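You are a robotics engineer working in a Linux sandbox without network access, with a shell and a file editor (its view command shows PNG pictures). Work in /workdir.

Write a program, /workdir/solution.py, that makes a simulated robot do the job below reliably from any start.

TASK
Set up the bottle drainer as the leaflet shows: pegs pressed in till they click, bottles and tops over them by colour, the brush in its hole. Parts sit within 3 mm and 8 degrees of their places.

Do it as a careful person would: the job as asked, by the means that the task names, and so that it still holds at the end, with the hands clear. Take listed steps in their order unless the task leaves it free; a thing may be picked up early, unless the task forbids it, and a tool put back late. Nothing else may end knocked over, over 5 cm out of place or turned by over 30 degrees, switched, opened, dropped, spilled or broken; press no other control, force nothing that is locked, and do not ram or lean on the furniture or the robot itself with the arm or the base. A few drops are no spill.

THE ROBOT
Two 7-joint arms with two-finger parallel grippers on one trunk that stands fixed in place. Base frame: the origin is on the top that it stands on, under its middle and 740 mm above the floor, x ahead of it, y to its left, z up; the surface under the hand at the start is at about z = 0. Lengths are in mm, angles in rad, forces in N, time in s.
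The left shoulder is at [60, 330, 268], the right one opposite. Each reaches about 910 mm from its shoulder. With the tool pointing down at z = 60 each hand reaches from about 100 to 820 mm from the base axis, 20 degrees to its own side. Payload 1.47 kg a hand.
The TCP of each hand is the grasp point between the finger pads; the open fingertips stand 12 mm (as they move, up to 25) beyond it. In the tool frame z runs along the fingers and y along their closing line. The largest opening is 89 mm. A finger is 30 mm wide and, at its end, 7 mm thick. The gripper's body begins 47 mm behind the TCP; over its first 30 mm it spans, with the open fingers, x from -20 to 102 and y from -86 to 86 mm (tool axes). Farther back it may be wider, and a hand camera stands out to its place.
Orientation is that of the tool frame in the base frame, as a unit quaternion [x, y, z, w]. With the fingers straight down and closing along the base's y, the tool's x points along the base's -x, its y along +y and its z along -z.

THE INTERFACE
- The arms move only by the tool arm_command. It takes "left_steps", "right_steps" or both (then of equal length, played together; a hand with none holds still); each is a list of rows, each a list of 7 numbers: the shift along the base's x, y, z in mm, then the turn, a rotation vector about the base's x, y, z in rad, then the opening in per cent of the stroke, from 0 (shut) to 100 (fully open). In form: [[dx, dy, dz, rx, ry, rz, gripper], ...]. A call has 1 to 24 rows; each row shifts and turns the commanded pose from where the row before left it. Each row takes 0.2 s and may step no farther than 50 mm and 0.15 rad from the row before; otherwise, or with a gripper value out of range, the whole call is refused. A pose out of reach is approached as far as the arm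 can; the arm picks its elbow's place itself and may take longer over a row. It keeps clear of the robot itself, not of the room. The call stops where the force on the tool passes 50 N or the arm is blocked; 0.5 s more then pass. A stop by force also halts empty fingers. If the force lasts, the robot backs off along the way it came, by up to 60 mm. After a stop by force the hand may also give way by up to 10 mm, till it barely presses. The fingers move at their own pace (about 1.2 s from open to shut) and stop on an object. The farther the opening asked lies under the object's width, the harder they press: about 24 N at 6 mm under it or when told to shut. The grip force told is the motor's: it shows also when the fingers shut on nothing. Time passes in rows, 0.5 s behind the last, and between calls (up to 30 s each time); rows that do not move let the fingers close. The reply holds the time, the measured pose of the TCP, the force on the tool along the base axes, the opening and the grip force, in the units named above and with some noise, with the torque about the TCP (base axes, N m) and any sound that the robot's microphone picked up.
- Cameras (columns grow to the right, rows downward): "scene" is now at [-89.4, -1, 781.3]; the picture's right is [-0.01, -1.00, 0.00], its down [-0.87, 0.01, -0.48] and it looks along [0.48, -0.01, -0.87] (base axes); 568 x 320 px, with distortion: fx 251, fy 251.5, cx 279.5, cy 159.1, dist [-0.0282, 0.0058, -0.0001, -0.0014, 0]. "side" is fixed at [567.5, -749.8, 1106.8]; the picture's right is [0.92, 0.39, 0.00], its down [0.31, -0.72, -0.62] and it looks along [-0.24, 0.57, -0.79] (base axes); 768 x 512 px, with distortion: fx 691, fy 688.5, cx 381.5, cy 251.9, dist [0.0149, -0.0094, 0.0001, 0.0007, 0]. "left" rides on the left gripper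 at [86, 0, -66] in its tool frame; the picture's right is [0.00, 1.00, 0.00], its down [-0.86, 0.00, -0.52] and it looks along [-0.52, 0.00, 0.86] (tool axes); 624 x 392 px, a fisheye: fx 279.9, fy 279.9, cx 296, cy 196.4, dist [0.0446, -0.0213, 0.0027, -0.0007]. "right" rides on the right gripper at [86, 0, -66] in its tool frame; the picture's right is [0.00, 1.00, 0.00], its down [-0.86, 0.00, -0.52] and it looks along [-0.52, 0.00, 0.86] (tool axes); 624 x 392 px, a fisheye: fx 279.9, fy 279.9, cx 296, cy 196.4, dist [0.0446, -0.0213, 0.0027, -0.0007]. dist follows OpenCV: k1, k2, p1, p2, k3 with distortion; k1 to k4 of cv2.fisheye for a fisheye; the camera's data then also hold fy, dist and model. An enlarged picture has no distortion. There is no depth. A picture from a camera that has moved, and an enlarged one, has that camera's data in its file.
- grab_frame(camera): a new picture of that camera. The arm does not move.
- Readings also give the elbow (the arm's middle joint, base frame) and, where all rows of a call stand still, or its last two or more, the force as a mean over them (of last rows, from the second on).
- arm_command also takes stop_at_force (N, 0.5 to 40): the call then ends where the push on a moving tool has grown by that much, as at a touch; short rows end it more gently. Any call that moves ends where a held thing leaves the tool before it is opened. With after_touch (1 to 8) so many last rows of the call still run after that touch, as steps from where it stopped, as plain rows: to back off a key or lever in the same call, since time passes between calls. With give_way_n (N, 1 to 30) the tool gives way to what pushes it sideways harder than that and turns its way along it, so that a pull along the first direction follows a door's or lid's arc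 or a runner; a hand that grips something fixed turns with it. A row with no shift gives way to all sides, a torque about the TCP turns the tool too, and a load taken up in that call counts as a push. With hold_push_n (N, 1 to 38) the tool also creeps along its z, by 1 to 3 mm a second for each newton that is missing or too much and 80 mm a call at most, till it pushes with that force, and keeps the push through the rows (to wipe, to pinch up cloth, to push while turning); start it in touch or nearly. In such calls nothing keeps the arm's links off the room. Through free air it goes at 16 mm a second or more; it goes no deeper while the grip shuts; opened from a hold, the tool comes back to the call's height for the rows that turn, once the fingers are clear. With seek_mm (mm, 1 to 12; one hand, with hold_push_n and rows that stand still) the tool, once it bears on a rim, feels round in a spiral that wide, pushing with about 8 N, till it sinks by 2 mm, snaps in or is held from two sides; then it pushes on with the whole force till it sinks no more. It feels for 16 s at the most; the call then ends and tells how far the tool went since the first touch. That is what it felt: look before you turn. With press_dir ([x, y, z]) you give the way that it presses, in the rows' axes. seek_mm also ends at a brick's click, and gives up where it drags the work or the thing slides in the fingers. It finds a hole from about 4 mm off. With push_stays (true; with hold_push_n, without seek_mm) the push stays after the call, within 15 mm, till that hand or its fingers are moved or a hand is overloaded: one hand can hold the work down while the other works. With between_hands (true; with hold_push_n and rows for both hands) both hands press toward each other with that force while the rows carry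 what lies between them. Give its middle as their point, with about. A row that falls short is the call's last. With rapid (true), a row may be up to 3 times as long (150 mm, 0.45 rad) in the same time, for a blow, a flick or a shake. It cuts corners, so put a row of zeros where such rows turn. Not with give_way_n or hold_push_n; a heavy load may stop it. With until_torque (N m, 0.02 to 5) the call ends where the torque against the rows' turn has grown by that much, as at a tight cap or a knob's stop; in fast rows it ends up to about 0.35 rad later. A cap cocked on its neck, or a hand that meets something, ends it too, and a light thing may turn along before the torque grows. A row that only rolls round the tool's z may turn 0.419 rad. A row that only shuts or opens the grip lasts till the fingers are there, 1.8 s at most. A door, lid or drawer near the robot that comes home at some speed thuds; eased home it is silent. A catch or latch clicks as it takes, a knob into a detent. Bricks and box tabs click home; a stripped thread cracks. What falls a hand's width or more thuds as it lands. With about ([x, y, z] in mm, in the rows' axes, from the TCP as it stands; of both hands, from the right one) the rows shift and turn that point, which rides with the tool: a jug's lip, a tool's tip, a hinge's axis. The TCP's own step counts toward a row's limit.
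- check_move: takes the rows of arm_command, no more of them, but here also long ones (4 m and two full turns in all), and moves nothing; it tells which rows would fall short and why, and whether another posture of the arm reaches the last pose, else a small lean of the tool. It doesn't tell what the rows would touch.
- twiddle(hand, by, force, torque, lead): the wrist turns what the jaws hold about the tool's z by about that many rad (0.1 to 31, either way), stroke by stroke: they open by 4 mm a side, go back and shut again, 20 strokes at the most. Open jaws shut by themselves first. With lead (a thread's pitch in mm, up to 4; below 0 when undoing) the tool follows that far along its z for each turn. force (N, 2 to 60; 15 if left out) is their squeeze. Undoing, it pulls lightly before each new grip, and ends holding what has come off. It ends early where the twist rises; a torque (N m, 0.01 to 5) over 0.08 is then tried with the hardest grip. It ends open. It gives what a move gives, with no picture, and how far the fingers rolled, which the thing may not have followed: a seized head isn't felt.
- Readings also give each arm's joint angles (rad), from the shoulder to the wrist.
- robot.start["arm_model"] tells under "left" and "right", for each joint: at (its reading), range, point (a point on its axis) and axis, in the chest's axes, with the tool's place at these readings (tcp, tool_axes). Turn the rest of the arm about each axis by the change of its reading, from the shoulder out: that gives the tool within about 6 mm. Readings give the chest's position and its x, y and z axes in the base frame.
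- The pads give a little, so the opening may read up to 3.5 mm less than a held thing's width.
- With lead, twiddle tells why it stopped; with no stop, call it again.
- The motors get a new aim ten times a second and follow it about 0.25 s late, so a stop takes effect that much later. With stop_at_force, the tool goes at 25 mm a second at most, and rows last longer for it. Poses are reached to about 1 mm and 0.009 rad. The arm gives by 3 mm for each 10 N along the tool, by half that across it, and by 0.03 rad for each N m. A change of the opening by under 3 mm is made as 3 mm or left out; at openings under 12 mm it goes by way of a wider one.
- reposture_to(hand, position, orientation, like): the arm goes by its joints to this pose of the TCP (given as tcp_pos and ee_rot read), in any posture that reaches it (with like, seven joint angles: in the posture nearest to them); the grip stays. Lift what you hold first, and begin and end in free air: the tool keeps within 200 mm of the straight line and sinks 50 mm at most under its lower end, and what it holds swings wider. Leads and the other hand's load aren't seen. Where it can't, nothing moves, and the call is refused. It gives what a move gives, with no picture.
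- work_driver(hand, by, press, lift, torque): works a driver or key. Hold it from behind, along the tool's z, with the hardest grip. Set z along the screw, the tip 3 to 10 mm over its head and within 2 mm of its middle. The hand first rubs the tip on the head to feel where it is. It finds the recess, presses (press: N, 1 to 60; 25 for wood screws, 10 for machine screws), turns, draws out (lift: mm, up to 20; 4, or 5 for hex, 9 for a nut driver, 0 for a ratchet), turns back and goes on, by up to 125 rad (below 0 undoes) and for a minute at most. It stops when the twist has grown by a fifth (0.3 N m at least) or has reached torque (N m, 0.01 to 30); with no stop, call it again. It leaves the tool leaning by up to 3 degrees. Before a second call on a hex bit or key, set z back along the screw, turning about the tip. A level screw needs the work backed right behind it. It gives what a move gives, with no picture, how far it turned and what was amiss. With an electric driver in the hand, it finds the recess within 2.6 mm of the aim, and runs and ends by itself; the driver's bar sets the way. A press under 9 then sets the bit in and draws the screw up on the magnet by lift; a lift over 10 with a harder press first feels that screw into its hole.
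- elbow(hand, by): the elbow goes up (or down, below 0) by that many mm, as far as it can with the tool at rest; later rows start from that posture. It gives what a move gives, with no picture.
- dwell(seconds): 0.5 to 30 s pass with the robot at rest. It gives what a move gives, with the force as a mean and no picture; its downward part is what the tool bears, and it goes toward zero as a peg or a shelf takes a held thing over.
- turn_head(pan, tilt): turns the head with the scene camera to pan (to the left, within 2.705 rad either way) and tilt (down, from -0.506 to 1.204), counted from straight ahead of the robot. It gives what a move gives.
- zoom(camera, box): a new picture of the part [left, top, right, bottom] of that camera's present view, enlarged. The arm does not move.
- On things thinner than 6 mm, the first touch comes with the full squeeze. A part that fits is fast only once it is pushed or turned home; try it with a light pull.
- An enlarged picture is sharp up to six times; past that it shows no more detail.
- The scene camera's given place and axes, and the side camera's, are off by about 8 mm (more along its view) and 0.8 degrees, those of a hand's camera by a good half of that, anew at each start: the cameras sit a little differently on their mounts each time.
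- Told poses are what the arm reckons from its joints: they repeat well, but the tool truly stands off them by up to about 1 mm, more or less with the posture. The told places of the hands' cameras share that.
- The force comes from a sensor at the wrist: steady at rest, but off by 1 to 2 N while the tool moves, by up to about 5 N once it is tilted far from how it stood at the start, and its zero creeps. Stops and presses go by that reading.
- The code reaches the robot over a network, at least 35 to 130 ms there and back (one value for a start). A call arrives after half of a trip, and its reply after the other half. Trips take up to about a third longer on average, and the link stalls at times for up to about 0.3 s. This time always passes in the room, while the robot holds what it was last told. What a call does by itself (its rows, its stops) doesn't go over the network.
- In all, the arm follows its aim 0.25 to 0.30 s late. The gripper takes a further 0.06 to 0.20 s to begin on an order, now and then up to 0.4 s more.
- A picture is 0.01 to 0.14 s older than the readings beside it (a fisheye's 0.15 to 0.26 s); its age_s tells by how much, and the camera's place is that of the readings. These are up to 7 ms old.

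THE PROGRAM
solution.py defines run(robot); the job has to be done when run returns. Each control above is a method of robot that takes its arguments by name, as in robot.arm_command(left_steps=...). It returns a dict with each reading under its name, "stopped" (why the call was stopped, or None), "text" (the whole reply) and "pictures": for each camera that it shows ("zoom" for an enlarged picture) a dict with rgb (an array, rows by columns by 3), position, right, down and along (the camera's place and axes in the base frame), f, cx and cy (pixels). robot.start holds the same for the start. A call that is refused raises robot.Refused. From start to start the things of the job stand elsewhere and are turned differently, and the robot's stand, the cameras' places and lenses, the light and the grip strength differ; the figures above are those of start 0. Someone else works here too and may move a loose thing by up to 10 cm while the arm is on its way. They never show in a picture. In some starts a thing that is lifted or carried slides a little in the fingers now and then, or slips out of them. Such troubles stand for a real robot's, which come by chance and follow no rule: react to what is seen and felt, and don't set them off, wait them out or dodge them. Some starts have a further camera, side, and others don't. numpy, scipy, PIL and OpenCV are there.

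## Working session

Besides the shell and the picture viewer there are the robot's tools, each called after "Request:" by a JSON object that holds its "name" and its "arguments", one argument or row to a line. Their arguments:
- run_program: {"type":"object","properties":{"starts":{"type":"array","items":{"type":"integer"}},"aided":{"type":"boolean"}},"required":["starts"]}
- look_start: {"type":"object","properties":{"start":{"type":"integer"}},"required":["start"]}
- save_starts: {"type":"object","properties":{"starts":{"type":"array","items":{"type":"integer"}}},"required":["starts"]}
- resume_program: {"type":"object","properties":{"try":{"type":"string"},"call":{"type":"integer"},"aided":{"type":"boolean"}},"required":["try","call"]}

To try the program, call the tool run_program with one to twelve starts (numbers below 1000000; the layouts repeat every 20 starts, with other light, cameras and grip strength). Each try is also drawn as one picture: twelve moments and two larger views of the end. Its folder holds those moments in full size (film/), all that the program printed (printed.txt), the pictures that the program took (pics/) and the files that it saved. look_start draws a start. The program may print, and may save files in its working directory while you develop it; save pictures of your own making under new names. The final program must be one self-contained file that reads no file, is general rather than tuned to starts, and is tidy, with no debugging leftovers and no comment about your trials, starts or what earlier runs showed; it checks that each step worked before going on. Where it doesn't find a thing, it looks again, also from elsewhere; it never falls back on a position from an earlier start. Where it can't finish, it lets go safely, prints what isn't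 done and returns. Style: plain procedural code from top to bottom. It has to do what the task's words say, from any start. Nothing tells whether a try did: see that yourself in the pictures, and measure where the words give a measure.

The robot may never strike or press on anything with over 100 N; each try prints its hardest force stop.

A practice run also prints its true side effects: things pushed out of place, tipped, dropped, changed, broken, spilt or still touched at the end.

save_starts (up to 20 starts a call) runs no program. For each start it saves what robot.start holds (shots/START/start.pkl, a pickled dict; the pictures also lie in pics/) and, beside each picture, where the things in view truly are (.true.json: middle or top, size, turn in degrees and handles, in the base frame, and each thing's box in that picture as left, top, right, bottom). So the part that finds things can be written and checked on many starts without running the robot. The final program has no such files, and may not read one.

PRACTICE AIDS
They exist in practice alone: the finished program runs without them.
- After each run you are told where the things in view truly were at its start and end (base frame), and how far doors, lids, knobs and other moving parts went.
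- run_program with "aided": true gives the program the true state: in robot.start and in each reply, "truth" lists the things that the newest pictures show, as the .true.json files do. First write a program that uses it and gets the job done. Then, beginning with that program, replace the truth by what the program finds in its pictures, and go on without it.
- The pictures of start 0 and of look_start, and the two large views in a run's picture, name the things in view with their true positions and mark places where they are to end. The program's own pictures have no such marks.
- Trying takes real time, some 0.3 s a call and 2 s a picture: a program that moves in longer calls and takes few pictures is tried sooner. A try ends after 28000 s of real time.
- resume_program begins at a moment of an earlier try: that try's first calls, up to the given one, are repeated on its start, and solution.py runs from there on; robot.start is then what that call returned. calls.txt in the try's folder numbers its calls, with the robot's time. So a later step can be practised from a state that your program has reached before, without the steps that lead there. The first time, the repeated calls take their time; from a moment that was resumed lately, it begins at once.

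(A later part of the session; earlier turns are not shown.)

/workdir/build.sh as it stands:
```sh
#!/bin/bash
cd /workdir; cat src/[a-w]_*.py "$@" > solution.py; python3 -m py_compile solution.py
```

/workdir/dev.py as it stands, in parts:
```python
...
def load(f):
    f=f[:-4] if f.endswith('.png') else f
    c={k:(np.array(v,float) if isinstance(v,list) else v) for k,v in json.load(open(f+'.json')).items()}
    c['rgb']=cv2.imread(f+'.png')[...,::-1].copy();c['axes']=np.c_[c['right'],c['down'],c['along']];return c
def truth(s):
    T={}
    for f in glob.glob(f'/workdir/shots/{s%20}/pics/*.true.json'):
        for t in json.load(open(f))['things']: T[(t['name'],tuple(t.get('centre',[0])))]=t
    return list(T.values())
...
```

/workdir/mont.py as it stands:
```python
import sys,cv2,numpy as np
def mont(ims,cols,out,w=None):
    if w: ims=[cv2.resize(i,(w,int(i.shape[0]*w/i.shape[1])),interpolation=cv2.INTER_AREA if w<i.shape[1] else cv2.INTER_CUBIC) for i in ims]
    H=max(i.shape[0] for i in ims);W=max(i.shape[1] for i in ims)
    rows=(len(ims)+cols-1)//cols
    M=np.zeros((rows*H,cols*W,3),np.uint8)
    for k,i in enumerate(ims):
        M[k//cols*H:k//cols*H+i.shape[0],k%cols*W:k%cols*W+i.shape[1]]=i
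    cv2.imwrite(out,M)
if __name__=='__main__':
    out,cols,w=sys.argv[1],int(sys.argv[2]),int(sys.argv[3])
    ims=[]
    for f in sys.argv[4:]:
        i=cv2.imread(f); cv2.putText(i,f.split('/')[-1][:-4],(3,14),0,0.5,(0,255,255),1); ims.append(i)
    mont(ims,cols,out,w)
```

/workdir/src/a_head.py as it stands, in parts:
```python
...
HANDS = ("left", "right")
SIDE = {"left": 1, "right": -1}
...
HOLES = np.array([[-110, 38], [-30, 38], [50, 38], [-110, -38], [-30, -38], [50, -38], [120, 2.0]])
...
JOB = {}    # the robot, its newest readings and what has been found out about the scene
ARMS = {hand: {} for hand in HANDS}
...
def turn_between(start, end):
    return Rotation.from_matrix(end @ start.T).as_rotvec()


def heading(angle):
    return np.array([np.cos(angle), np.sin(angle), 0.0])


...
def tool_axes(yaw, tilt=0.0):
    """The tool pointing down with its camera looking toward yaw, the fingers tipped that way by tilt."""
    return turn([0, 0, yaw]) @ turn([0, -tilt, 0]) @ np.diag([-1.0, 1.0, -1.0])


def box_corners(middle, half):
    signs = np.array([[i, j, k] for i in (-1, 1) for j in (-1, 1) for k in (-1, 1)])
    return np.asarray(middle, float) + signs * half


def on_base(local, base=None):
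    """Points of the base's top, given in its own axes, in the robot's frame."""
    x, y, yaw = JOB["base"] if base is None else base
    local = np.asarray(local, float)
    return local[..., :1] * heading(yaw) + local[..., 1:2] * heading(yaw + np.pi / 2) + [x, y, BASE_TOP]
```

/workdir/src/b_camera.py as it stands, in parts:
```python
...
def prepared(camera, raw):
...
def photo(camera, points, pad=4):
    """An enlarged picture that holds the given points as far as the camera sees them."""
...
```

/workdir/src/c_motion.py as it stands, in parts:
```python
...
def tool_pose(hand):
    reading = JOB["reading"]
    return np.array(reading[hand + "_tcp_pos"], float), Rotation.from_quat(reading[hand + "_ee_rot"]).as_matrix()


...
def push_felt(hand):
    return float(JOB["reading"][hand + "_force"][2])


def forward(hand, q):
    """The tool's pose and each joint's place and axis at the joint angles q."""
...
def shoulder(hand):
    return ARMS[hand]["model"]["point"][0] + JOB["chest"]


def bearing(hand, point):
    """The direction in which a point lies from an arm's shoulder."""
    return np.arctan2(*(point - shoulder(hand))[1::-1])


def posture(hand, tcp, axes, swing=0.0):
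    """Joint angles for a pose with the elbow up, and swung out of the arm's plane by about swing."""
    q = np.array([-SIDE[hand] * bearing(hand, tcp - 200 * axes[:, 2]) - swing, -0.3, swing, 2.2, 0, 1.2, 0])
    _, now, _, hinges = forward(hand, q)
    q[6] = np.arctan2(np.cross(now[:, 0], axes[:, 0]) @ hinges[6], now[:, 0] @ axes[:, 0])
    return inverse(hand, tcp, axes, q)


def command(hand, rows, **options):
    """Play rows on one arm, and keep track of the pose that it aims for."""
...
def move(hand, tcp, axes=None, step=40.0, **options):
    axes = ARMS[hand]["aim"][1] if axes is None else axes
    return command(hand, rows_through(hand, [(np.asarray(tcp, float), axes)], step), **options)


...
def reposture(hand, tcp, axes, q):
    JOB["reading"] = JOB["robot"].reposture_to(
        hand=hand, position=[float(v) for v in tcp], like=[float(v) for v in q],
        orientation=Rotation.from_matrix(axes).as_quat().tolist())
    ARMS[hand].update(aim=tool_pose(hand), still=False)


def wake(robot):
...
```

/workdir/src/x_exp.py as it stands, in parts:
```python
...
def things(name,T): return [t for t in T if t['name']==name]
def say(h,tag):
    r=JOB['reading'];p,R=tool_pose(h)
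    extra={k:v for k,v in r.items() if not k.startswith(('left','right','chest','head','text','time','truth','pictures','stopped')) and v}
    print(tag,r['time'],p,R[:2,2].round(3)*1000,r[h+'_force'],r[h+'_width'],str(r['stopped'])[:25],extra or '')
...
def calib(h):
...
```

View /workdir/tmp/m.png

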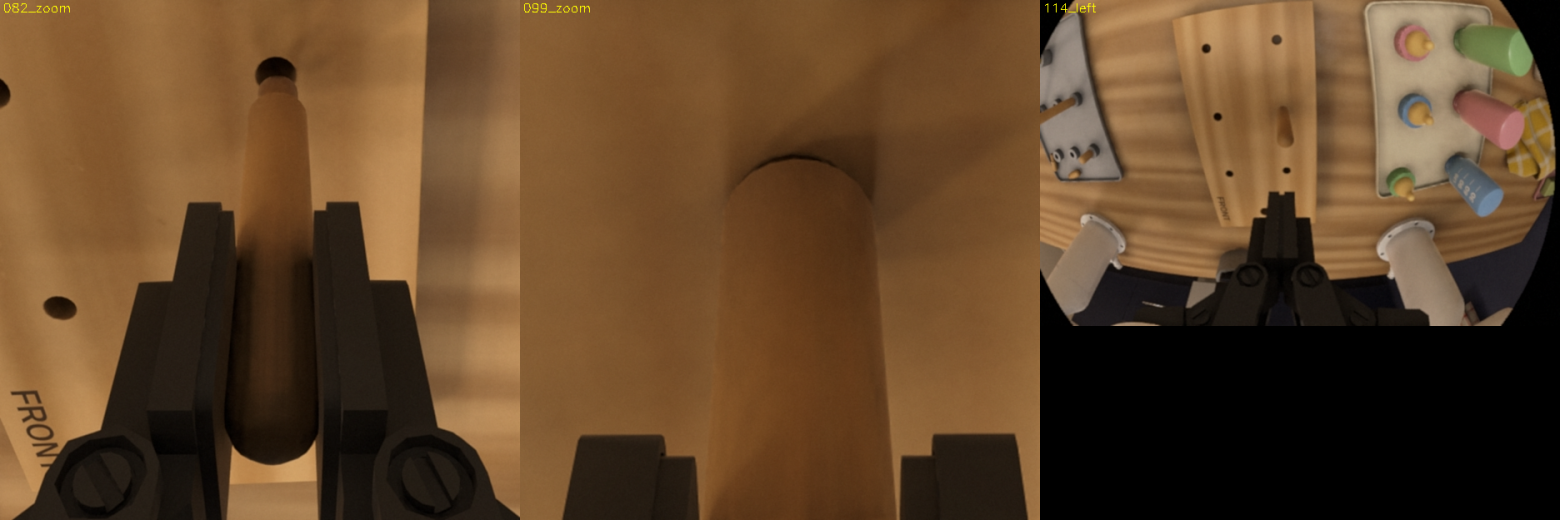

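```bash
cd /workdir && cat >> src/x_exp.py <<'EOF'
def resume(robot,s):
    S=pickle.load(open(f'/workdir/shots/{s%20}/start.pkl','rb'))
    class R0: start=dict(S,**{k:v for k,v in robot.start.items() if k not in('pictures',)})
    wake(R0);JOB['robot']=robot
def extra(r): return [l for l in r['text'].split('\n') if not l.startswith(('left','right','chest','head','time'))]
EOF
cat > src/x6.py <<'EOF'
def run(robot):
    resume(robot,0);h='left';ARMS[h]['grip']=0
    H=np.array([326.27,-84.61,27])
    for z in np.arange(118,92,-1.5):
        r=move(h,[*H[:2],z]);say(h,f'z{z}');
        if extra(r):print(extra(r),[k for k in r if not k.startswith(('left','right'))])
    photo(h,box_corners(H+[0,0,5],[12,12,10]))
    p=tool_pose(h)[0]
    for z in np.arange(104,125,3):
        r=move(h,[*H[:2],z]);say(h,f'z{z}')
        if extra(r):print(extra(r))
    r=robot.grab_frame(camera=h);print([t['foot_top_z'] for t in things('long peg',r['truth'])])
EOF
./build.sh src/x_exp.py src/x6.py
```

```text
(no output)
```

Request:
{"name": "resume_program", "arguments": {
  "try": "008_start0",
  "call": 67,
  "aided": true
}}

```text
start 0: the program ran to its end; ended at 122 s after 28 calls; force stops 0; side effects: dryer long is still touched; picture: runs/010_start0/film.png
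truly, at the start (base frame, mm): drainer base middle [294.0, -50.0, 14.0], turned -176.0 degrees; pink baby bottle middle [347.0, -344.0, 57.0], turned -78.0 degrees; pink bottle top middle [414.0, -239.0, 30.0], turned -78.0 degrees; green baby bottle middle [433.0, -325.0, 57.0], turned -78.0 degrees; green bottle top middle [214.0, -265.0, 30.0], turned -129.0 degrees; blue baby bottle middle [241.0, -365.0, 57.0], turned 169.0 degrees; blue bottle top middle [328.0, -258.0, 30.0], turned -78.0 degrees; teat brush middle [446.0, 292.0, 79.0], turned -87.0 degrees; long peg middle [358.0, 343.0, 54.0], turned -87.0 degrees; long peg middle [361.0, 288.0, 54.0], turned -87.0 degrees; long peg middle [363.0, 233.0, 54.0], turned -87.0 degrees; short peg middle [253.0, 364.0, 11.0], turned -19.0 degrees; short peg middle [225.0, 310.0, 11.0], turned 104.0 degrees; short peg middle [273.0, 229.0, 24.0], turned -87.0 degrees; drainer leaflet middle [615.0, -38.0, 133.0], turned -91.0 degrees; grey tray middle [351.0, 288.0, 13.0], turned -87.0 degrees
truly, at the end (base frame, mm): drainer base middle [295.0, -53.0, 28.0], turned -177.0 degrees; pink baby bottle middle [347.0, -344.0, 57.0], turned -78.0 degrees; pink bottle top middle [414.0, -239.0, 30.0], turned -78.0 degrees; green baby bottle middle [433.0, -325.0, 57.0], turned -78.0 degrees; green bottle top middle [214.0, -265.0, 30.0], turned -129.0 degrees; blue baby bottle middle [241.0, -365.0, 57.0], turned 169.0 degrees; blue bottle top middle [328.0, -258.0, 30.0], turned -78.0 degrees; teat brush middle [445.0, 292.0, 79.0], turned -87.0 degrees; long peg middle [358.0, 343.0, 54.0], turned -87.0 degrees; long peg middle [326.0, -85.0, 82.0], turned -87.0 degrees; long peg middle [363.0, 233.0, 54.0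], turned -87.0 degrees; short peg middle [253.0, 366.0, 11.0], turned 71.0 degrees; short peg middle [226.0, 311.0, 11.0], turned 15.0 degrees; short peg middle [273.0, 229.0, 24.0], turned -87.0 degrees; cream tray middle [337.0, -301.0, 6.0], turned -78.0 degrees; drainer leaflet middle [615.0, -38.0, 133.0], turned -91.0 degrees
z118.0 101.5 [326.9 -84.9 117.8] [2. 0.] [-0.2, 0.1, 0.7] 14.0 None 
z116.5 102.3 [326.6 -85.1 115.5] [2. 0.] [0.2, 0.3, 0.9] 14.0 None 
z115.0 103.1 [326.5 -85.  114.5] [2. 0.] [0.2, 0.5, 0.9] 14.0 None 
z113.5 103.9 [326.5 -84.9 113.8] [2. 0.] [-0.2, 0.9, 2.5] 14.0 None 
z112.0 104.7 [326.7 -84.8 112.7] [2. 2.] [-0.4, 0.9, 3.7] 14.0 None 
z110.5 105.5 [326.7 -85.2 111.9] [-0.  2.] [-0.8, 1.6, 5.6] 14.0 None 
z109.0 106.3 [326.7 -85.3 111.6] [-0.  4.] [-0.9, 1.9, 6.2] 14.0 None 
z107.5 107.1 [326.8 -85.2 109.5] [-0.  4.] [-1.0, 1.9, 5.9] 14.0 None 
z106.0 107.9 [326.9 -85.3 109. ] [-0.  4.] [-1.4, 2.3, 7.9] 14.0 None 
z104.5 108.7 [327.1 -85.6 108.5] [-0.  4.] [-1.7, 2.7, 9.6] 14.0 None 
z103.0 109.5 [326.9 -85.4 108.2] [2. 2.] [-1.3, 2.5, 11.0] 14.0 None 
z101.5 110.3 [327.3 -85.6 107.7] [-0.  2.] [-1.7, 3.2, 13.1] 14.0 None 
z100.0 111.1 [327.2 -85.8 107.3] [2. 2.] [-1.7, 3.6, 14.1] 14.0 None 
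z98.5 111.9 [327.6 -86.  106.6] [4. 2.] [-1.7, 4.0, 15.6] 14.0 None 
z97.0 112.6 [328.2 -85.8 103. ] [6. 2.] [-0.1, 3.5, 12.0] 14.0 None {'heard': 'snap'}
['heard: snap'] ['stopped', 'text', 'time', 'chest position', 'chest axes', 'head pan, tilt', 'heard', 'truth', 'pictures']
z95.5 113.4 [328.2 -85.8 103. ] [6. 2.] [-0.7, 4.1, 14.6] 14.0 None 
z94.0 114.2 [328.2 -85.8 103. ] [6. 2.] [-1.3, 4.8, 16.5] 14.0 None 
z92.5 115.0 [328.3 -86.  101.7] [6. 2.] [-1.2, 5.4, 17.8] 14.0 None 
z104 116.9 [326.3 -84.2 101.7] [ 4. -2.] [1.7, -0.8, -3.1] 14.0 None 
z107 117.7 [325.5 -84.8 104.3] [0. 2.] [-0.3, 0.7, -6.0] 14.0 None 
z110 118.5 [326.9 -84.8 107.3] [ 0. -4.] [0.0, 0.1, -6.4] 14.0 None 
z113 119.3 [326.3 -84.5 109.9] [ 2. -4.] [-0.5, 0.5, -6.9] 14.0 None 
z116 120.1 [326.1 -84.6 112.8] [ 2. -4.] [-0.8, 0.7, -7.1] 14.0 None 
z119 120.8 [326.1 -84.7 116. ] [ 4. -6.] [-0.9, 0.5, -7.2] 14.0 None 
z122 121.8 [326.2 -84.6 121.6] [ 6. -6.] [0.1, 0.4, -7.5] 14.0 None 
[[4.0, 103.0], [33.0, 132.0], [4.0, 103.0]]
```

```bash
cd /workdir
cat > src/x6.py <<'EOF'
def run(robot):
    resume(robot,0);h='left';ARMS[h]['grip']=0
    R0=ARMS[h]['aim'][1]
    for i in range(20):
        p,R=tool_pose(h);F=np.array(JOB['reading'][h+'_force']);a,A=ARMS[h]['aim']
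        d=np.r_[0.5*F[:2],-2]
        r=command(h,[[*d,*(0.7*turn_between(R,R0)),0]]);say(h,f'{i}');print(r[h+'_moment'],ARMS[h]['aim'][0])
        if r.get('heard') or push_felt(h)>40:break
    p=tool_pose(h)[0];move(h,p+[0,0,100]);r=robot.grab_frame(camera=h);print([(t['centre'],t['foot_top_z']) for t in things('long peg',r['truth'])])
EOF
./build.sh src/x_exp.py src/x6.py
```

```text
(no output)
```

Request:
{"name": "resume_program", "arguments": {
  "try": "008_start0",
  "call": 86,
  "aided": true
}}

```text
start 0: the program ran to its end; ended at 127 s after 9 calls; force stops 1, the hardest at 50 N; side effects: none; picture: runs/011_start0/film.png
truly, at the start (base frame, mm): drainer base middle [294.0, -50.0, 14.0], turned -176.0 degrees; pink baby bottle middle [347.0, -344.0, 57.0], turned -78.0 degrees; pink bottle top middle [414.0, -239.0, 30.0], turned -78.0 degrees; green baby bottle middle [433.0, -325.0, 57.0], turned -78.0 degrees; green bottle top middle [214.0, -265.0, 30.0], turned -129.0 degrees; blue baby bottle middle [241.0, -365.0, 57.0], turned 169.0 degrees; blue bottle top middle [328.0, -258.0, 30.0], turned -78.0 degrees; teat brush middle [446.0, 292.0, 79.0], turned -87.0 degrees; long peg middle [358.0, 343.0, 54.0], turned -87.0 degrees; long peg middle [361.0, 288.0, 54.0], turned -87.0 degrees; long peg middle [363.0, 233.0, 54.0], turned -87.0 degrees; short peg middle [253.0, 364.0, 11.0], turned -19.0 degrees; short peg middle [225.0, 310.0, 11.0], turned 104.0 degrees; short peg middle [273.0, 229.0, 24.0], turned -87.0 degrees; drainer leaflet middle [615.0, -38.0, 133.0], turned -91.0 degrees; grey tray middle [351.0, 288.0, 13.0], turned -87.0 degrees
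truly, at the end (base frame, mm): drainer base middle [294.0, -50.0, 14.0], turned -176.0 degrees; pink baby bottle middle [347.0, -344.0, 57.0], turned -78.0 degrees; pink bottle top middle [414.0, -239.0, 30.0], turned -78.0 degrees; green baby bottle middle [433.0, -325.0, 57.0], turned -78.0 degrees; green bottle top middle [214.0, -265.0, 30.0], turned -129.0 degrees; blue baby bottle middle [241.0, -365.0, 57.0], turned 169.0 degrees; blue bottle top middle [328.0, -258.0, 30.0], turned -78.0 degrees; teat brush middle [445.0, 292.0, 79.0], turned -87.0 degrees; long peg middle [358.0, 343.0, 54.0], turned -87.0 degrees; long peg middle [326.0, -85.0, 63.0], turned -87.0 degrees; long peg middle [363.0, 233.0, 54.0], turned -87.0 degrees; short peg middle [253.0, 366.0, 11.0], turned 71.0 degrees; short peg middle [226.0, 311.0, 11.0], turned 15.0 degrees; short peg middle [273.0, 229.0, 24.0], turned -87.0 degrees; cream tray middle [337.0, -301.0, 6.0], turned -78.0 degrees; drainer leaflet middle [615.0, -38.0, 133.0], turned -91.0 degrees
0 120.4 [327.  -86.4 140.3] [ 4. -4.] [-0.4, 0.4, 4.0] 0.0 None 
[0.0, -0.01, 0.0] [326.7 -86.  138.3]
1 121.2 [326.7 -86.4 140.3] [ 6. -6.] [0.3, -0.1, 6.5] 0.0 None 
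[0.0, -0.01, 0.0] [326.5 -85.8 136.3]
2 122.0 [327.1 -87.3 139.8] [ 2. -4.] [-0.4, 0.4, 9.4] 0.0 None 
[-0.04, 0.02, 0.01] [326.65 -85.85 134.3 ]
3 122.8 [328.  -87.9 139.9] [ 2. -4.] [-0.4, 1.3, 12.6] 0.0 None 
[-0.05, 0.05, -0.01] [326.45 -85.65 132.3 ]
4 123.6 [328.2 -88.  139.8] [ 4. -8.] [-0.4, 1.3, 15.3] 0.0 None 
[-0.04, 0.04, -0.02] [326.25 -85.   130.3 ]
5 124.4 [328.1 -87.9 139.7] [ 6. -4.] [0.1, 0.9, 18.0] 0.0 None 
[-0.04, 0.04, 0.01] [326.05 -84.35 128.3 ]
6 125.6 [327.  -85.5 136.2] [ 2. -2.] [-0.4, 0.4, 1.4] 0.0 stopped in row 1 (left ha {'heard': 'snap', 'stops so far': '1, the hardest at 50 N'}
[0.01, -0.02, 0.0] [327.  -85.5 136.2]
[([358.0, 343.0, 54.0], [4.0, 103.0]), ([326.0, -85.0, 63.0], [13.0, 112.0]), ([363.0, 233.0, 54.0], [4.0, 103.0])]
```

```bash
cd /workdir
for r in 003_start1 004_start0 005_start0 006_start4 007_start0; do echo $r $(ls runs/$r | grep -v pics | tr '\n' ' ') $(ls runs/$r/pics | grep png | tr '\n' ' '); done; python3 mont.py tmp/m.png 5 310 $(ls runs/005_start0/pics/*.png | tail -n +5 | head -10) $(ls runs/007_start0/pics/*zoom.png | tail -10)
```

```text
003_start1 calls.txt film film.png printed.txt solution.py 000_left.png 000_right.png 000_scene.png 000_side.png 010_scene.png
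004_start0 calls.txt film film.png printed.txt solution.py 000_left.png 000_right.png 000_scene.png 000_side.png 004_scene.png 006_left.png 010_left.png 011_zoom.png 012_zoom.png 013_zoom.png 014_zoom.png 017_zoom.png 021_left.png 023_left.png 025_left.png 026_zoom.png 029_left.png 030_zoom.png 031_zoom.png
005_start0 calls.txt film film.png printed.txt solution.py 000_left.png 000_right.png 000_scene.png 000_side.png 025_zoom.png 027_zoom.png 030_zoom.png 036_zoom.png 039_left.png
006_start4 calib.pkl calls.txt film film.png printed.txt solution.py 000_left.png 000_right.png 000_scene.png 000_side.png 005_zoom.png 007_zoom.png 010_zoom.png 012_zoom.png 014_zoom.png 017_zoom.png 019_zoom.png 021_zoom.png 024_zoom.png 027_zoom.png 030_zoom.png 034_zoom.png 040_zoom.png 043_zoom.png 045_zoom.png 047_zoom.png 050_zoom.png 052_zoom.png 054_zoom.png 057_zoom.png 059_zoom.png 062_zoom.png 066_zoom.png 069_zoom.png
007_start0 calls.txt d.pkl film film.png printed.txt solution.py 000_left.png 000_right.png 000_scene.png 000_side.png 004_scene.png 008_zoom.png 012_zoom.png 015_zoom.png 019_zoom.png 025_zoom.png 026_zoom.png 027_zoom.png 028_zoom.png 032_zoom.png 033_zoom.png 034_zoom.png 035_zoom.png 041_zoom.png 045_zoom.png 048_zoom.png 052_zoom.png 089_zoom.png 090_zoom.png 091_zoom.png 103_zoom.png 113_zoom.png 139_left.png 142_zoom.png 144_zoom.png 148_zoom.png 150_zoom.png
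```

View /workdir/tmp/m.png

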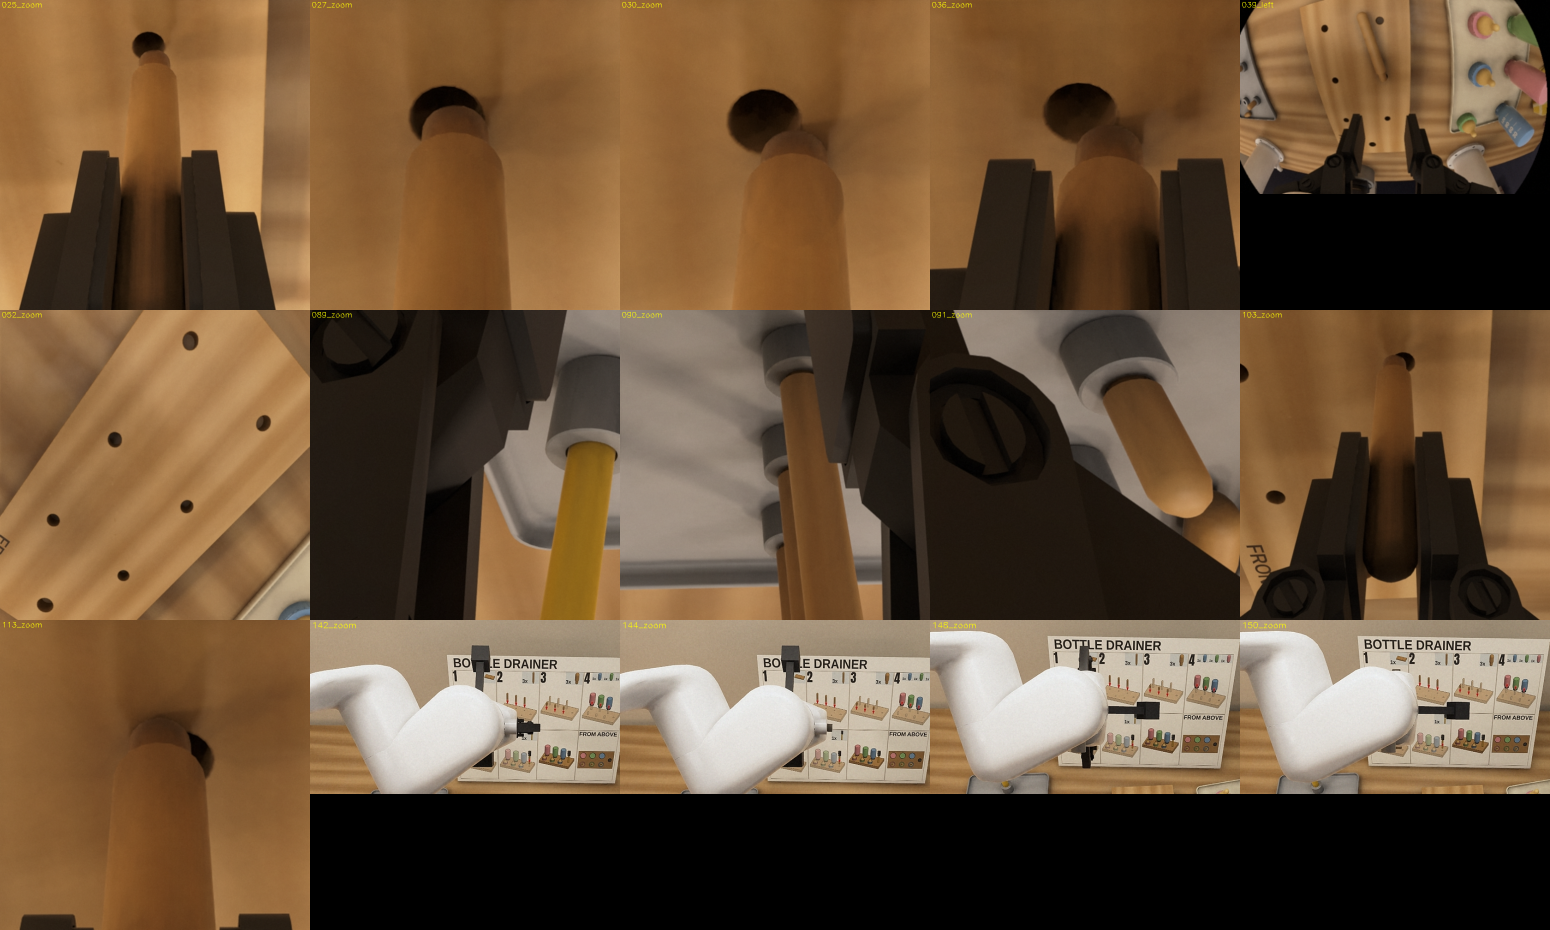

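```bash
cd /workdir && cat > src/x7.py <<'EOF'
PARKQ=np.array([-0.09,-0.75,-0.85,2.0,-0.55,1.67,-2.6])
def park2(h):
    p,R=tool_pose(h)
    move(h,[min(p[0],380),p[1],380]);t,R,_,_=forward(h,PARKQ);R=tool_axes(SIDE[h]*1.4);reposture(h,[120,SIDE[h]*690,380],R,PARKQ)
def goto(h,p,R):
    p=np.array(p,float)
    for sw in(0,.6,-.6,1.2,-1.2):
        q=posture(h,p,R,sw)
        if q is not None:
            try: reposture(h,p,R,q);return True
            except robot_.Refused as e: print('refused',str(e)[:80])
    print('no posture',p)
def run(robot):
    global robot_;robot_=robot
    wake(robot);D={};T={}
    def note(r):
        for t in r['truth']:
            if 'centre' in t:T[t['name'],round(t['centre'][0]/30),round(t['centre'][1]/30)]=t
    park2('right');park2('left');robot.turn_head(pan=0,tilt=1.065);r=robot.grab_frame(camera='scene');note(r)
    JOB['lenses']['scene']=D['scene']=prepared('scene',r['pictures']['scene'])
    for i,y in enumerate((380,0,-380)): D['tile',i]=photo('scene',box_corners([300,y,0],[260,200,0]))
    T0=list(T.values());B=things('drainer base',T0)[0];JOB['base']=np.r_[B['centre'][:2],np.radians(B['yaw'])]
    for h in HANDS:
        calib(h);D['base',h]=JOB['base'];D['fix',h]=ARMS[h]['fix']
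        names=('short peg','long peg','teat brush') if h=='left' else('pink baby bottle','green bottle top','blue baby bottle')
        ts=[t for t in T0 if t['name'] in names]
        c=np.mean([t['centre'] for t in ts],0);c[0]=max(c[0],300);az=bearing(h,c)+np.pi
        move(h,[*tool_pose(h)[0][:2],340])
        if goto(h,[c[0],c[1],340],tool_axes(az)):D['over',h]=photo(h,box_corners([c[0],c[1],0],[190,190,0]))
        ts=[t for t in ts if t['tilt']>45]+[t for t in ts if t['name']=='long peg'][:1]+things('teat brush',ts) if h=='left' else ts
        for i,t in enumerate(ts):
            c=np.array(t['centre']);az=bearing(h,c)+np.pi;p=c-heading(az)*max(0,240-np.linalg.norm((c-shoulder(h))[:2]));p[2]=250
            if not goto(h,p+heading(az+np.pi/2)*70,tool_axes(az)):continue
            D['far',h,i]=photo(h,box_corners(c,[110,110,0]))
            p[2]=max(t['foot_top_z'][1]+55,165 if h=='right' else 150 if t['tilt']>45 else 205);move(h,[*p[:2],250]);move(h,p)
            D['near',h,i]=photo(h,box_corners(c,np.maximum(t['size'],30)*[.9,.9,.6]));D['t',h,i]=t;move(h,[*p[:2],250])
        park2(h)
    D['T']=T0;pickle.dump(D,open('d.pkl','wb'))
EOF
sed -i 's/print(h,.calib.,len(obs),s.x\*\[1,1,1,1e3,1e3,1e3,1,1,57.3\],res(s.x).std().round(2));/print(h,len(obs),res(s.x).std().round(2));/' src/x_exp.py; ./build.sh src/x_exp.py src/x7.py
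```

```text
(no output)
```

Request:
{"name": "run_program", "arguments": {
  "starts": [1001,1002],
  "aided": true
}}

```text
start 1001: the program ran to its end; ended at 108 s after 95 calls; force stops 0; side effects: none; picture: runs/012_start1001/film.png
truly, at the start (base frame, mm): drainer base middle [385.0, 42.0, 14.0], turned -88.0 degrees; pink baby bottle middle [337.0, -326.0, 57.0], turned -86.0 degrees; pink bottle top middle [418.0, -232.0, 30.0], turned -86.0 degrees; green baby bottle middle [425.0, -320.0, 57.0], turned -86.0 degrees; green bottle top middle [230.0, -233.0, 30.0], turned 75.0 degrees; blue baby bottle middle [225.0, -321.0, 57.0], turned 107.0 degrees; blue bottle top middle [330.0, -238.0, 30.0], turned -86.0 degrees; teat brush middle [435.0, 330.0, 79.0], turned -90.0 degrees; long peg middle [350.0, 385.0, 54.0], turned -90.0 degrees; long peg middle [350.0, 330.0, 54.0], turned -90.0 degrees; long peg middle [350.0, 275.0, 54.0], turned -90.0 degrees; short peg middle [260.0, 385.0, 24.0], turned -90.0 degrees; short peg middle [257.0, 357.0, 11.0], turned -45.0 degrees; short peg middle [260.0, 275.0, 24.0], turned -90.0 degrees; cream tray middle [334.0, -282.0, 6.0], turned -86.0 degrees; grey tray middle [340.0, 330.0, 13.0], turned -90.0 degrees
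truly, at the end (base frame, mm): drainer base middle [385.0, 42.0, 14.0], turned -88.0 degrees; pink baby bottle middle [337.0, -326.0, 57.0], turned -86.0 degrees; pink bottle top middle [418.0, -232.0, 30.0], turned -86.0 degrees; green baby bottle middle [425.0, -320.0, 57.0], turned -86.0 degrees; green bottle top middle [230.0, -233.0, 30.0], turned 75.0 degrees; blue baby bottle middle [225.0, -321.0, 57.0], turned 107.0 degrees; blue bottle top middle [330.0, -238.0, 30.0], turned -86.0 degrees; teat brush middle [435.0, 330.0, 79.0], turned -90.0 degrees; long peg middle [350.0, 385.0, 54.0], turned -90.0 degrees; long peg middle [350.0, 330.0, 54.0], turned -90.0 degrees; long peg middle [350.0, 275.0, 54.0], turned -90.0 degrees; short peg middle [260.0, 385.0, 24.0], turned -90.0 degrees; short peg middle [257.0, 357.0, 11.0], turned -45.0 degrees; short peg middle [260.0, 275.0, 24.0], turned -90.0 degrees; glass brush middle [350.0, -735.0, 99.0], turned -90.0 degrees; orange t-shirt middle [158.0, 764.0, 32.0], its own corners (two of the hem, then the upper outer ends) [[71.0, 756.0, 2.0], [144.0, 769.0, 1.0], [204.0, 666.0, 1.0], [100.0, 840.0, 1.0]], the middle of its top edge [246.0, 741.0, 2.0], 21% lying open
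left 27 0.06
right 26 0.1

start 1002: the program ran to its end; ended at 106 s after 95 calls; force stops 0; side effects: none; picture: runs/012_start1002/film.png
truly, at the start (base frame, mm): drainer base middle [278.0, 49.0, 14.0], turned -132.0 degrees; pink baby bottle middle [293.0, -311.0, 57.0], turned -91.0 degrees; pink bottle top middle [381.0, -224.0, 30.0], turned -91.0 degrees; green baby bottle middle [381.0, -312.0, 57.0], turned -91.0 degrees; green bottle top middle [119.0, -233.0, 26.0], turned 71.0 degrees; blue baby bottle middle [182.0, -343.0, 57.0], turned -4.0 degrees; blue bottle top middle [293.0, -223.0, 30.0], turned -91.0 degrees; teat brush middle [385.0, 330.0, 79.0], turned -90.0 degrees; long peg middle [300.0, 385.0, 54.0], turned -90.0 degrees; long peg middle [300.0, 330.0, 54.0], turned -90.0 degrees; long peg middle [300.0, 275.0, 54.0], turned -90.0 degrees; short peg middle [255.0, 370.0, 11.0], turned 132.0 degrees; short peg middle [210.0, 330.0, 24.0], turned -90.0 degrees; short peg middle [210.0, 275.0, 24.0], turned -90.0 degrees; drainer leaflet middle [559.0, 3.0, 133.0], turned -89.0 degrees; grey tray middle [290.0, 330.0, 13.0], turned -90.0 degrees
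truly, at the end (base frame, mm): drainer base middle [278.0, 49.0, 14.0], turned -132.0 degrees; pink baby bottle middle [293.0, -311.0, 57.0], turned -91.0 degrees; pink bottle top middle [381.0, -224.0, 30.0], turned -91.0 degrees; green baby bottle middle [381.0, -312.0, 57.0], turned -91.0 degrees; green bottle top middle [119.0, -233.0, 26.0], turned 71.0 degrees; blue baby bottle middle [182.0, -343.0, 57.0], turned -4.0 degrees; blue bottle top middle [293.0, -223.0, 30.0], turned -91.0 degrees; teat brush middle [385.0, 330.0, 79.0], turned -90.0 degrees; long peg middle [300.0, 385.0, 54.0], turned -90.0 degrees; long peg middle [300.0, 330.0, 54.0], turned -90.0 degrees; long peg middle [300.0, 275.0, 54.0], turned -90.0 degrees; short peg middle [255.0, 370.0, 11.0], turned 132.0 degrees; short peg middle [210.0, 330.0, 24.0], turned -90.0 degrees; short peg middle [210.0, 275.0, 24.0], turned -90.0 degrees; glass brush middle [300.0, -735.0, 99.0], turned -90.0 degrees; steel beaker middle [215.0, -735.0, 57.0], turned -90.0 degrees
left 28 0.11
right 28 0.08
```

```bash
ls /workdir/runs
```

```text
002_start0
003_start1
003_start13
003_start2
003_start3
003_start4
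003_start5
003_start6
003_start7
003_start8
003_start9
004_start0
005_start0
006_start0
006_start4
007_start0
008_start0
009_start0
010_start0
011_start0
012_start1001
012_start1002
```

```bash
cd /workdir && cat > show.py <<'EOF'
import sys,pickle,cv2,numpy as np
from mont import mont
D=pickle.load(open(sys.argv[1]+'/d.pkl','rb'))
ims=[]
for k,v in D.items():
    if isinstance(v,dict) and 'rgb' in v and (len(sys.argv)<5 or any(a in str(k) for a in sys.argv[4:])):
        im=v['rgb'][...,::-1].copy();cv2.putText(im,str(k),(5,25),0,.8,(0,255,255),2);ims.append(im)
mont(ims,int(sys.argv[2]),'tmp/m.png',int(sys.argv[3]))
EOF
cat mont.py; python3 show.py runs/012_start1001 5 320
```

```text
import sys,cv2,numpy as np
def mont(ims,cols,out,w=None):
    if w: ims=[cv2.resize(i,(w,int(i.shape[0]*w/i.shape[1])),interpolation=cv2.INTER_AREA if w<i.shape[1] else cv2.INTER_CUBIC) for i in ims]
    H=max(i.shape[0] for i in ims);W=max(i.shape[1] for i in ims)
    rows=(len(ims)+cols-1)//cols
    M=np.zeros((rows*H,cols*W,3),np.uint8)
    for k,i in enumerate(ims):
        M[k//cols*H:k//cols*H+i.shape[0],k%cols*W:k%cols*W+i.shape[1]]=i
    cv2.imwrite(out,M)
if __name__=='__main__':
    out,cols,w=sys.argv[1],int(sys.argv[2]),int(sys.argv[3])
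    ims=[]
    for f in sys.argv[4:]:
        i=cv2.imread(f); cv2.putText(i,f.split('/')[-1][:-4],(3,14),0,0.5,(0,255,255),1); ims.append(i)
    mont(ims,cols,out,w)
```

View /workdir/tmp/m.png

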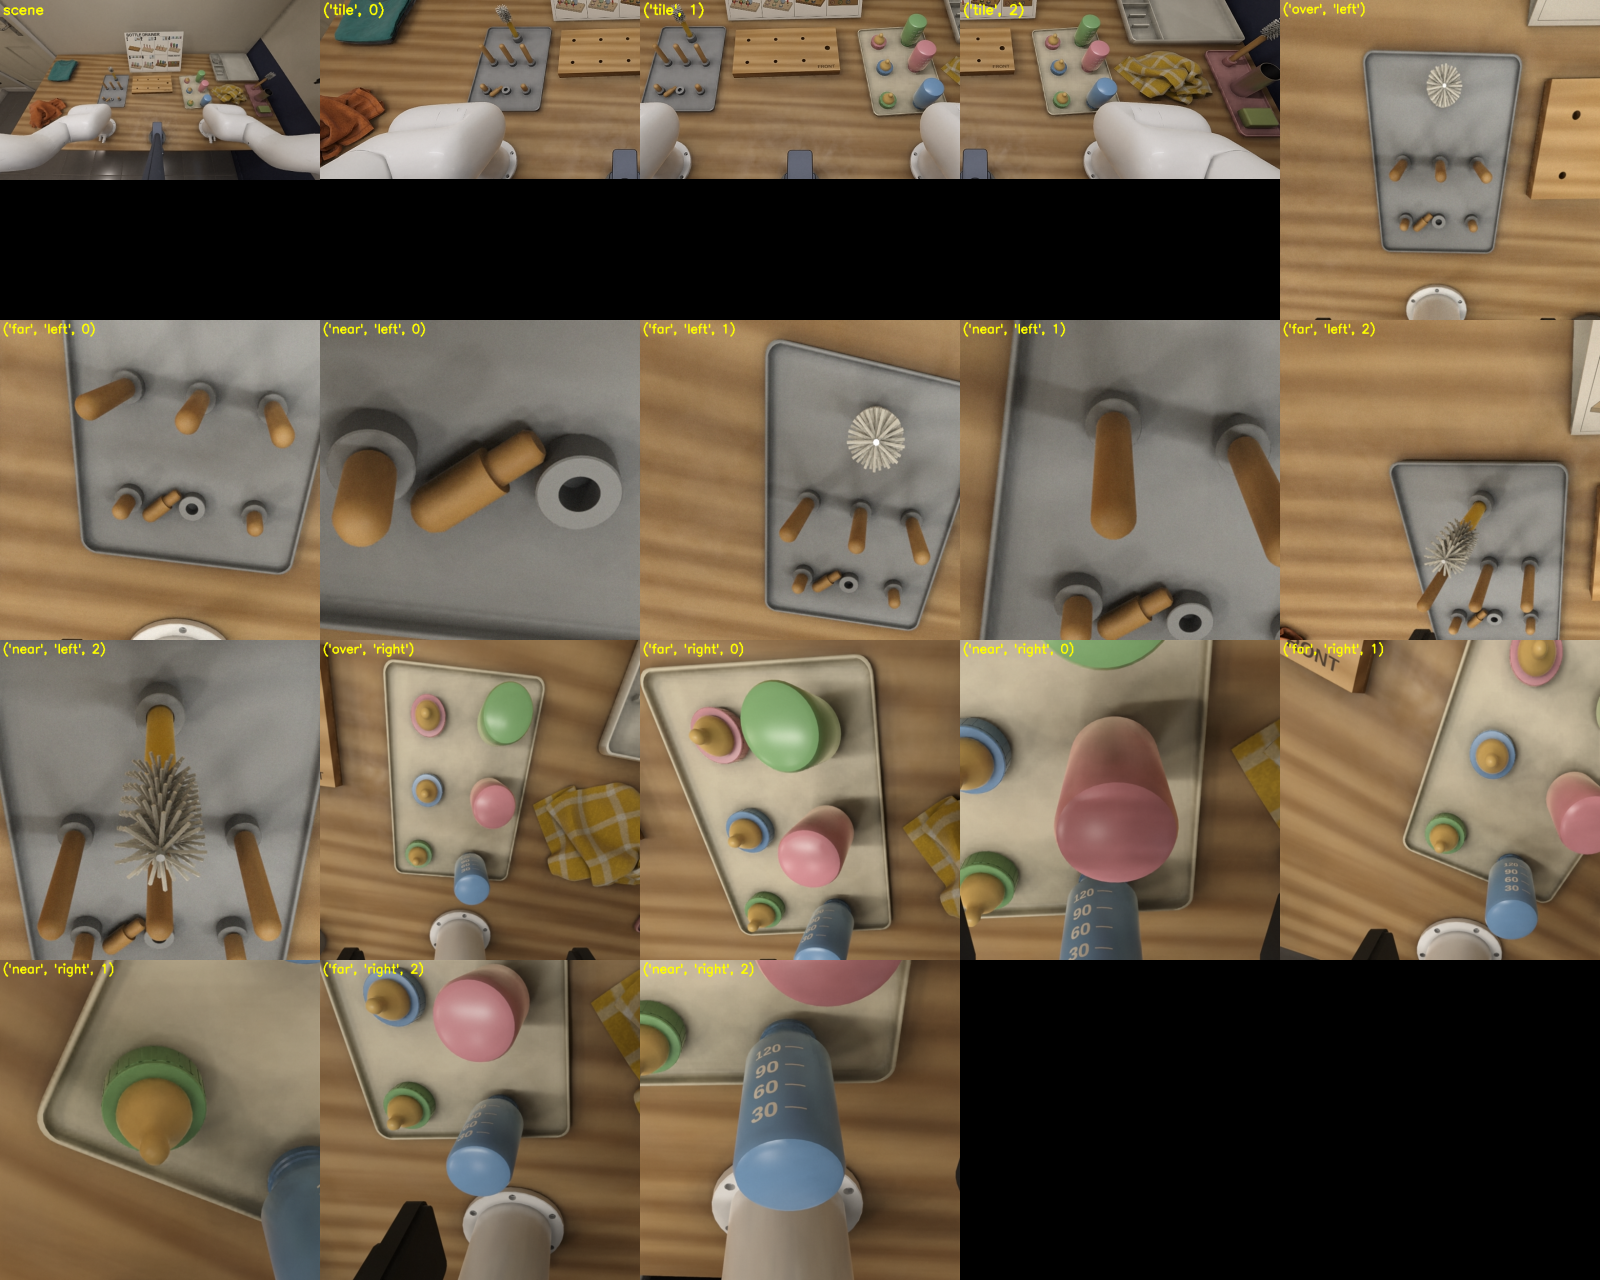

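```bash
cd /workdir && python3 -c "
from dev import *
for s in range(20):
    T=truth(s);B=things('drainer base',T)[0];H=on_base(HOLES,(*B['centre'][:2],np.radians(B['yaw'])))
    dl=np.linalg.norm(H[:,:2]-[60,330],axis=1);dr=np.linalg.norm(H[:,:2]-[60,-330],axis=1)
    f=lambda n:' '.join('%d,%d'%tuple(t['centre'][:2]) for t in things(n,T) if n!='short peg' or t['tilt']>45)
    print(s,'B',f('drainer base'),int(B['yaw']),'L%d-%d R%d-%d'%(dl.min(),dl.max(),dr.min(),dr.max()),'bb',f('blue baby bottle'),'gt',f('green bottle top'),'ly',f('short peg'),'tr',f('grey tray'))
"
```

```text
0 B 294,-50 -176 L390-536 R292-471 bb 241,-365 gt 214,-265 ly 253,364 225,310 tr 351,288
1 B 385,42 -88 L335-525 R416-602 bb 225,-321 gt 230,-233 ly 257,357 tr 340,330
2 B 278,49 -132 L313-404 R320-552 bb 182,-343 gt 119,-233 ly 255,370 tr 290,330
3 B 288,90 -94 L235-422 R373-593 bb 101,-231 gt 261,-179 ly 307,431 223,363 tr 340,380
4 B 279,21 -112 L296-456 R296-528 bb 175,-296 gt 184,-206 ly 249,354 tr 292,333
5 B 278,177 -13 L150-379 R505-599 bb 32,-196 gt 219,-87 ly 171,482 tr 288,420
6 B 280,-67 6 L385-511 R242-438 bb 177,-359 gt 267,-260 ly 328,319 289,267 tr 
7 B 331,120 -17 L226-456 R471-575 bb 157,-194 gt 245,-176 ly 225,405 225,349 tr 343,379
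8 B 330,81 82 L308-466 R376-601 bb 254,-274 gt 153,-179 ly 257,449 219,356 tr 
9 B 262,77 15 L259-386 R357-542 bb 195,-315 gt 116,-246 ly 186,412 238,354 tr 
10 B 300,149 -33 L190-420 R494-595 bb 235,-214 gt 136,-173 ly 244,520 256,415 tr 354,443
11 B 296,108 -18 L208-434 R451-545 bb 225,-243 gt 223,-105 ly 245,457 222,410 tr 343,423
12 B 302,8 158 L307-517 R369-488 bb 181,-386 gt 269,-244 ly 256,306 303,268 tr 
13 B 315,-228 -23 L508-705 R177-370 bb 53,-523 gt 227,-462 ly 235,160 220,78 tr 
14 B 328,88 -26 L244-477 R456-541 bb 125,-226 gt 250,-160 ly 283,443 223,370 tr 340,380
15 B 298,134 35 L260-360 R406-630 bb 277,-184 gt 64,-129 ly 297,516 291,442 tr 
16 B 294,60 -3 L259-447 R378-523 bb 177,-257 gt 124,-172 ly 316,455 322,344 tr 349,383
17 B 293,79 -125 L299-392 R351-584 bb 163,-209 gt 250,-154 ly 223,429 278,382 tr 339,383
18 B 309,87 108 L246-463 R388-570 bb 227,-288 gt 167,-189 ly 234,390 tr 344,383
19 B 249,32 42 L310-421 R292-523 bb 206,-333 gt 58,-226 ly 216,380 181,319 tr 290,341
```

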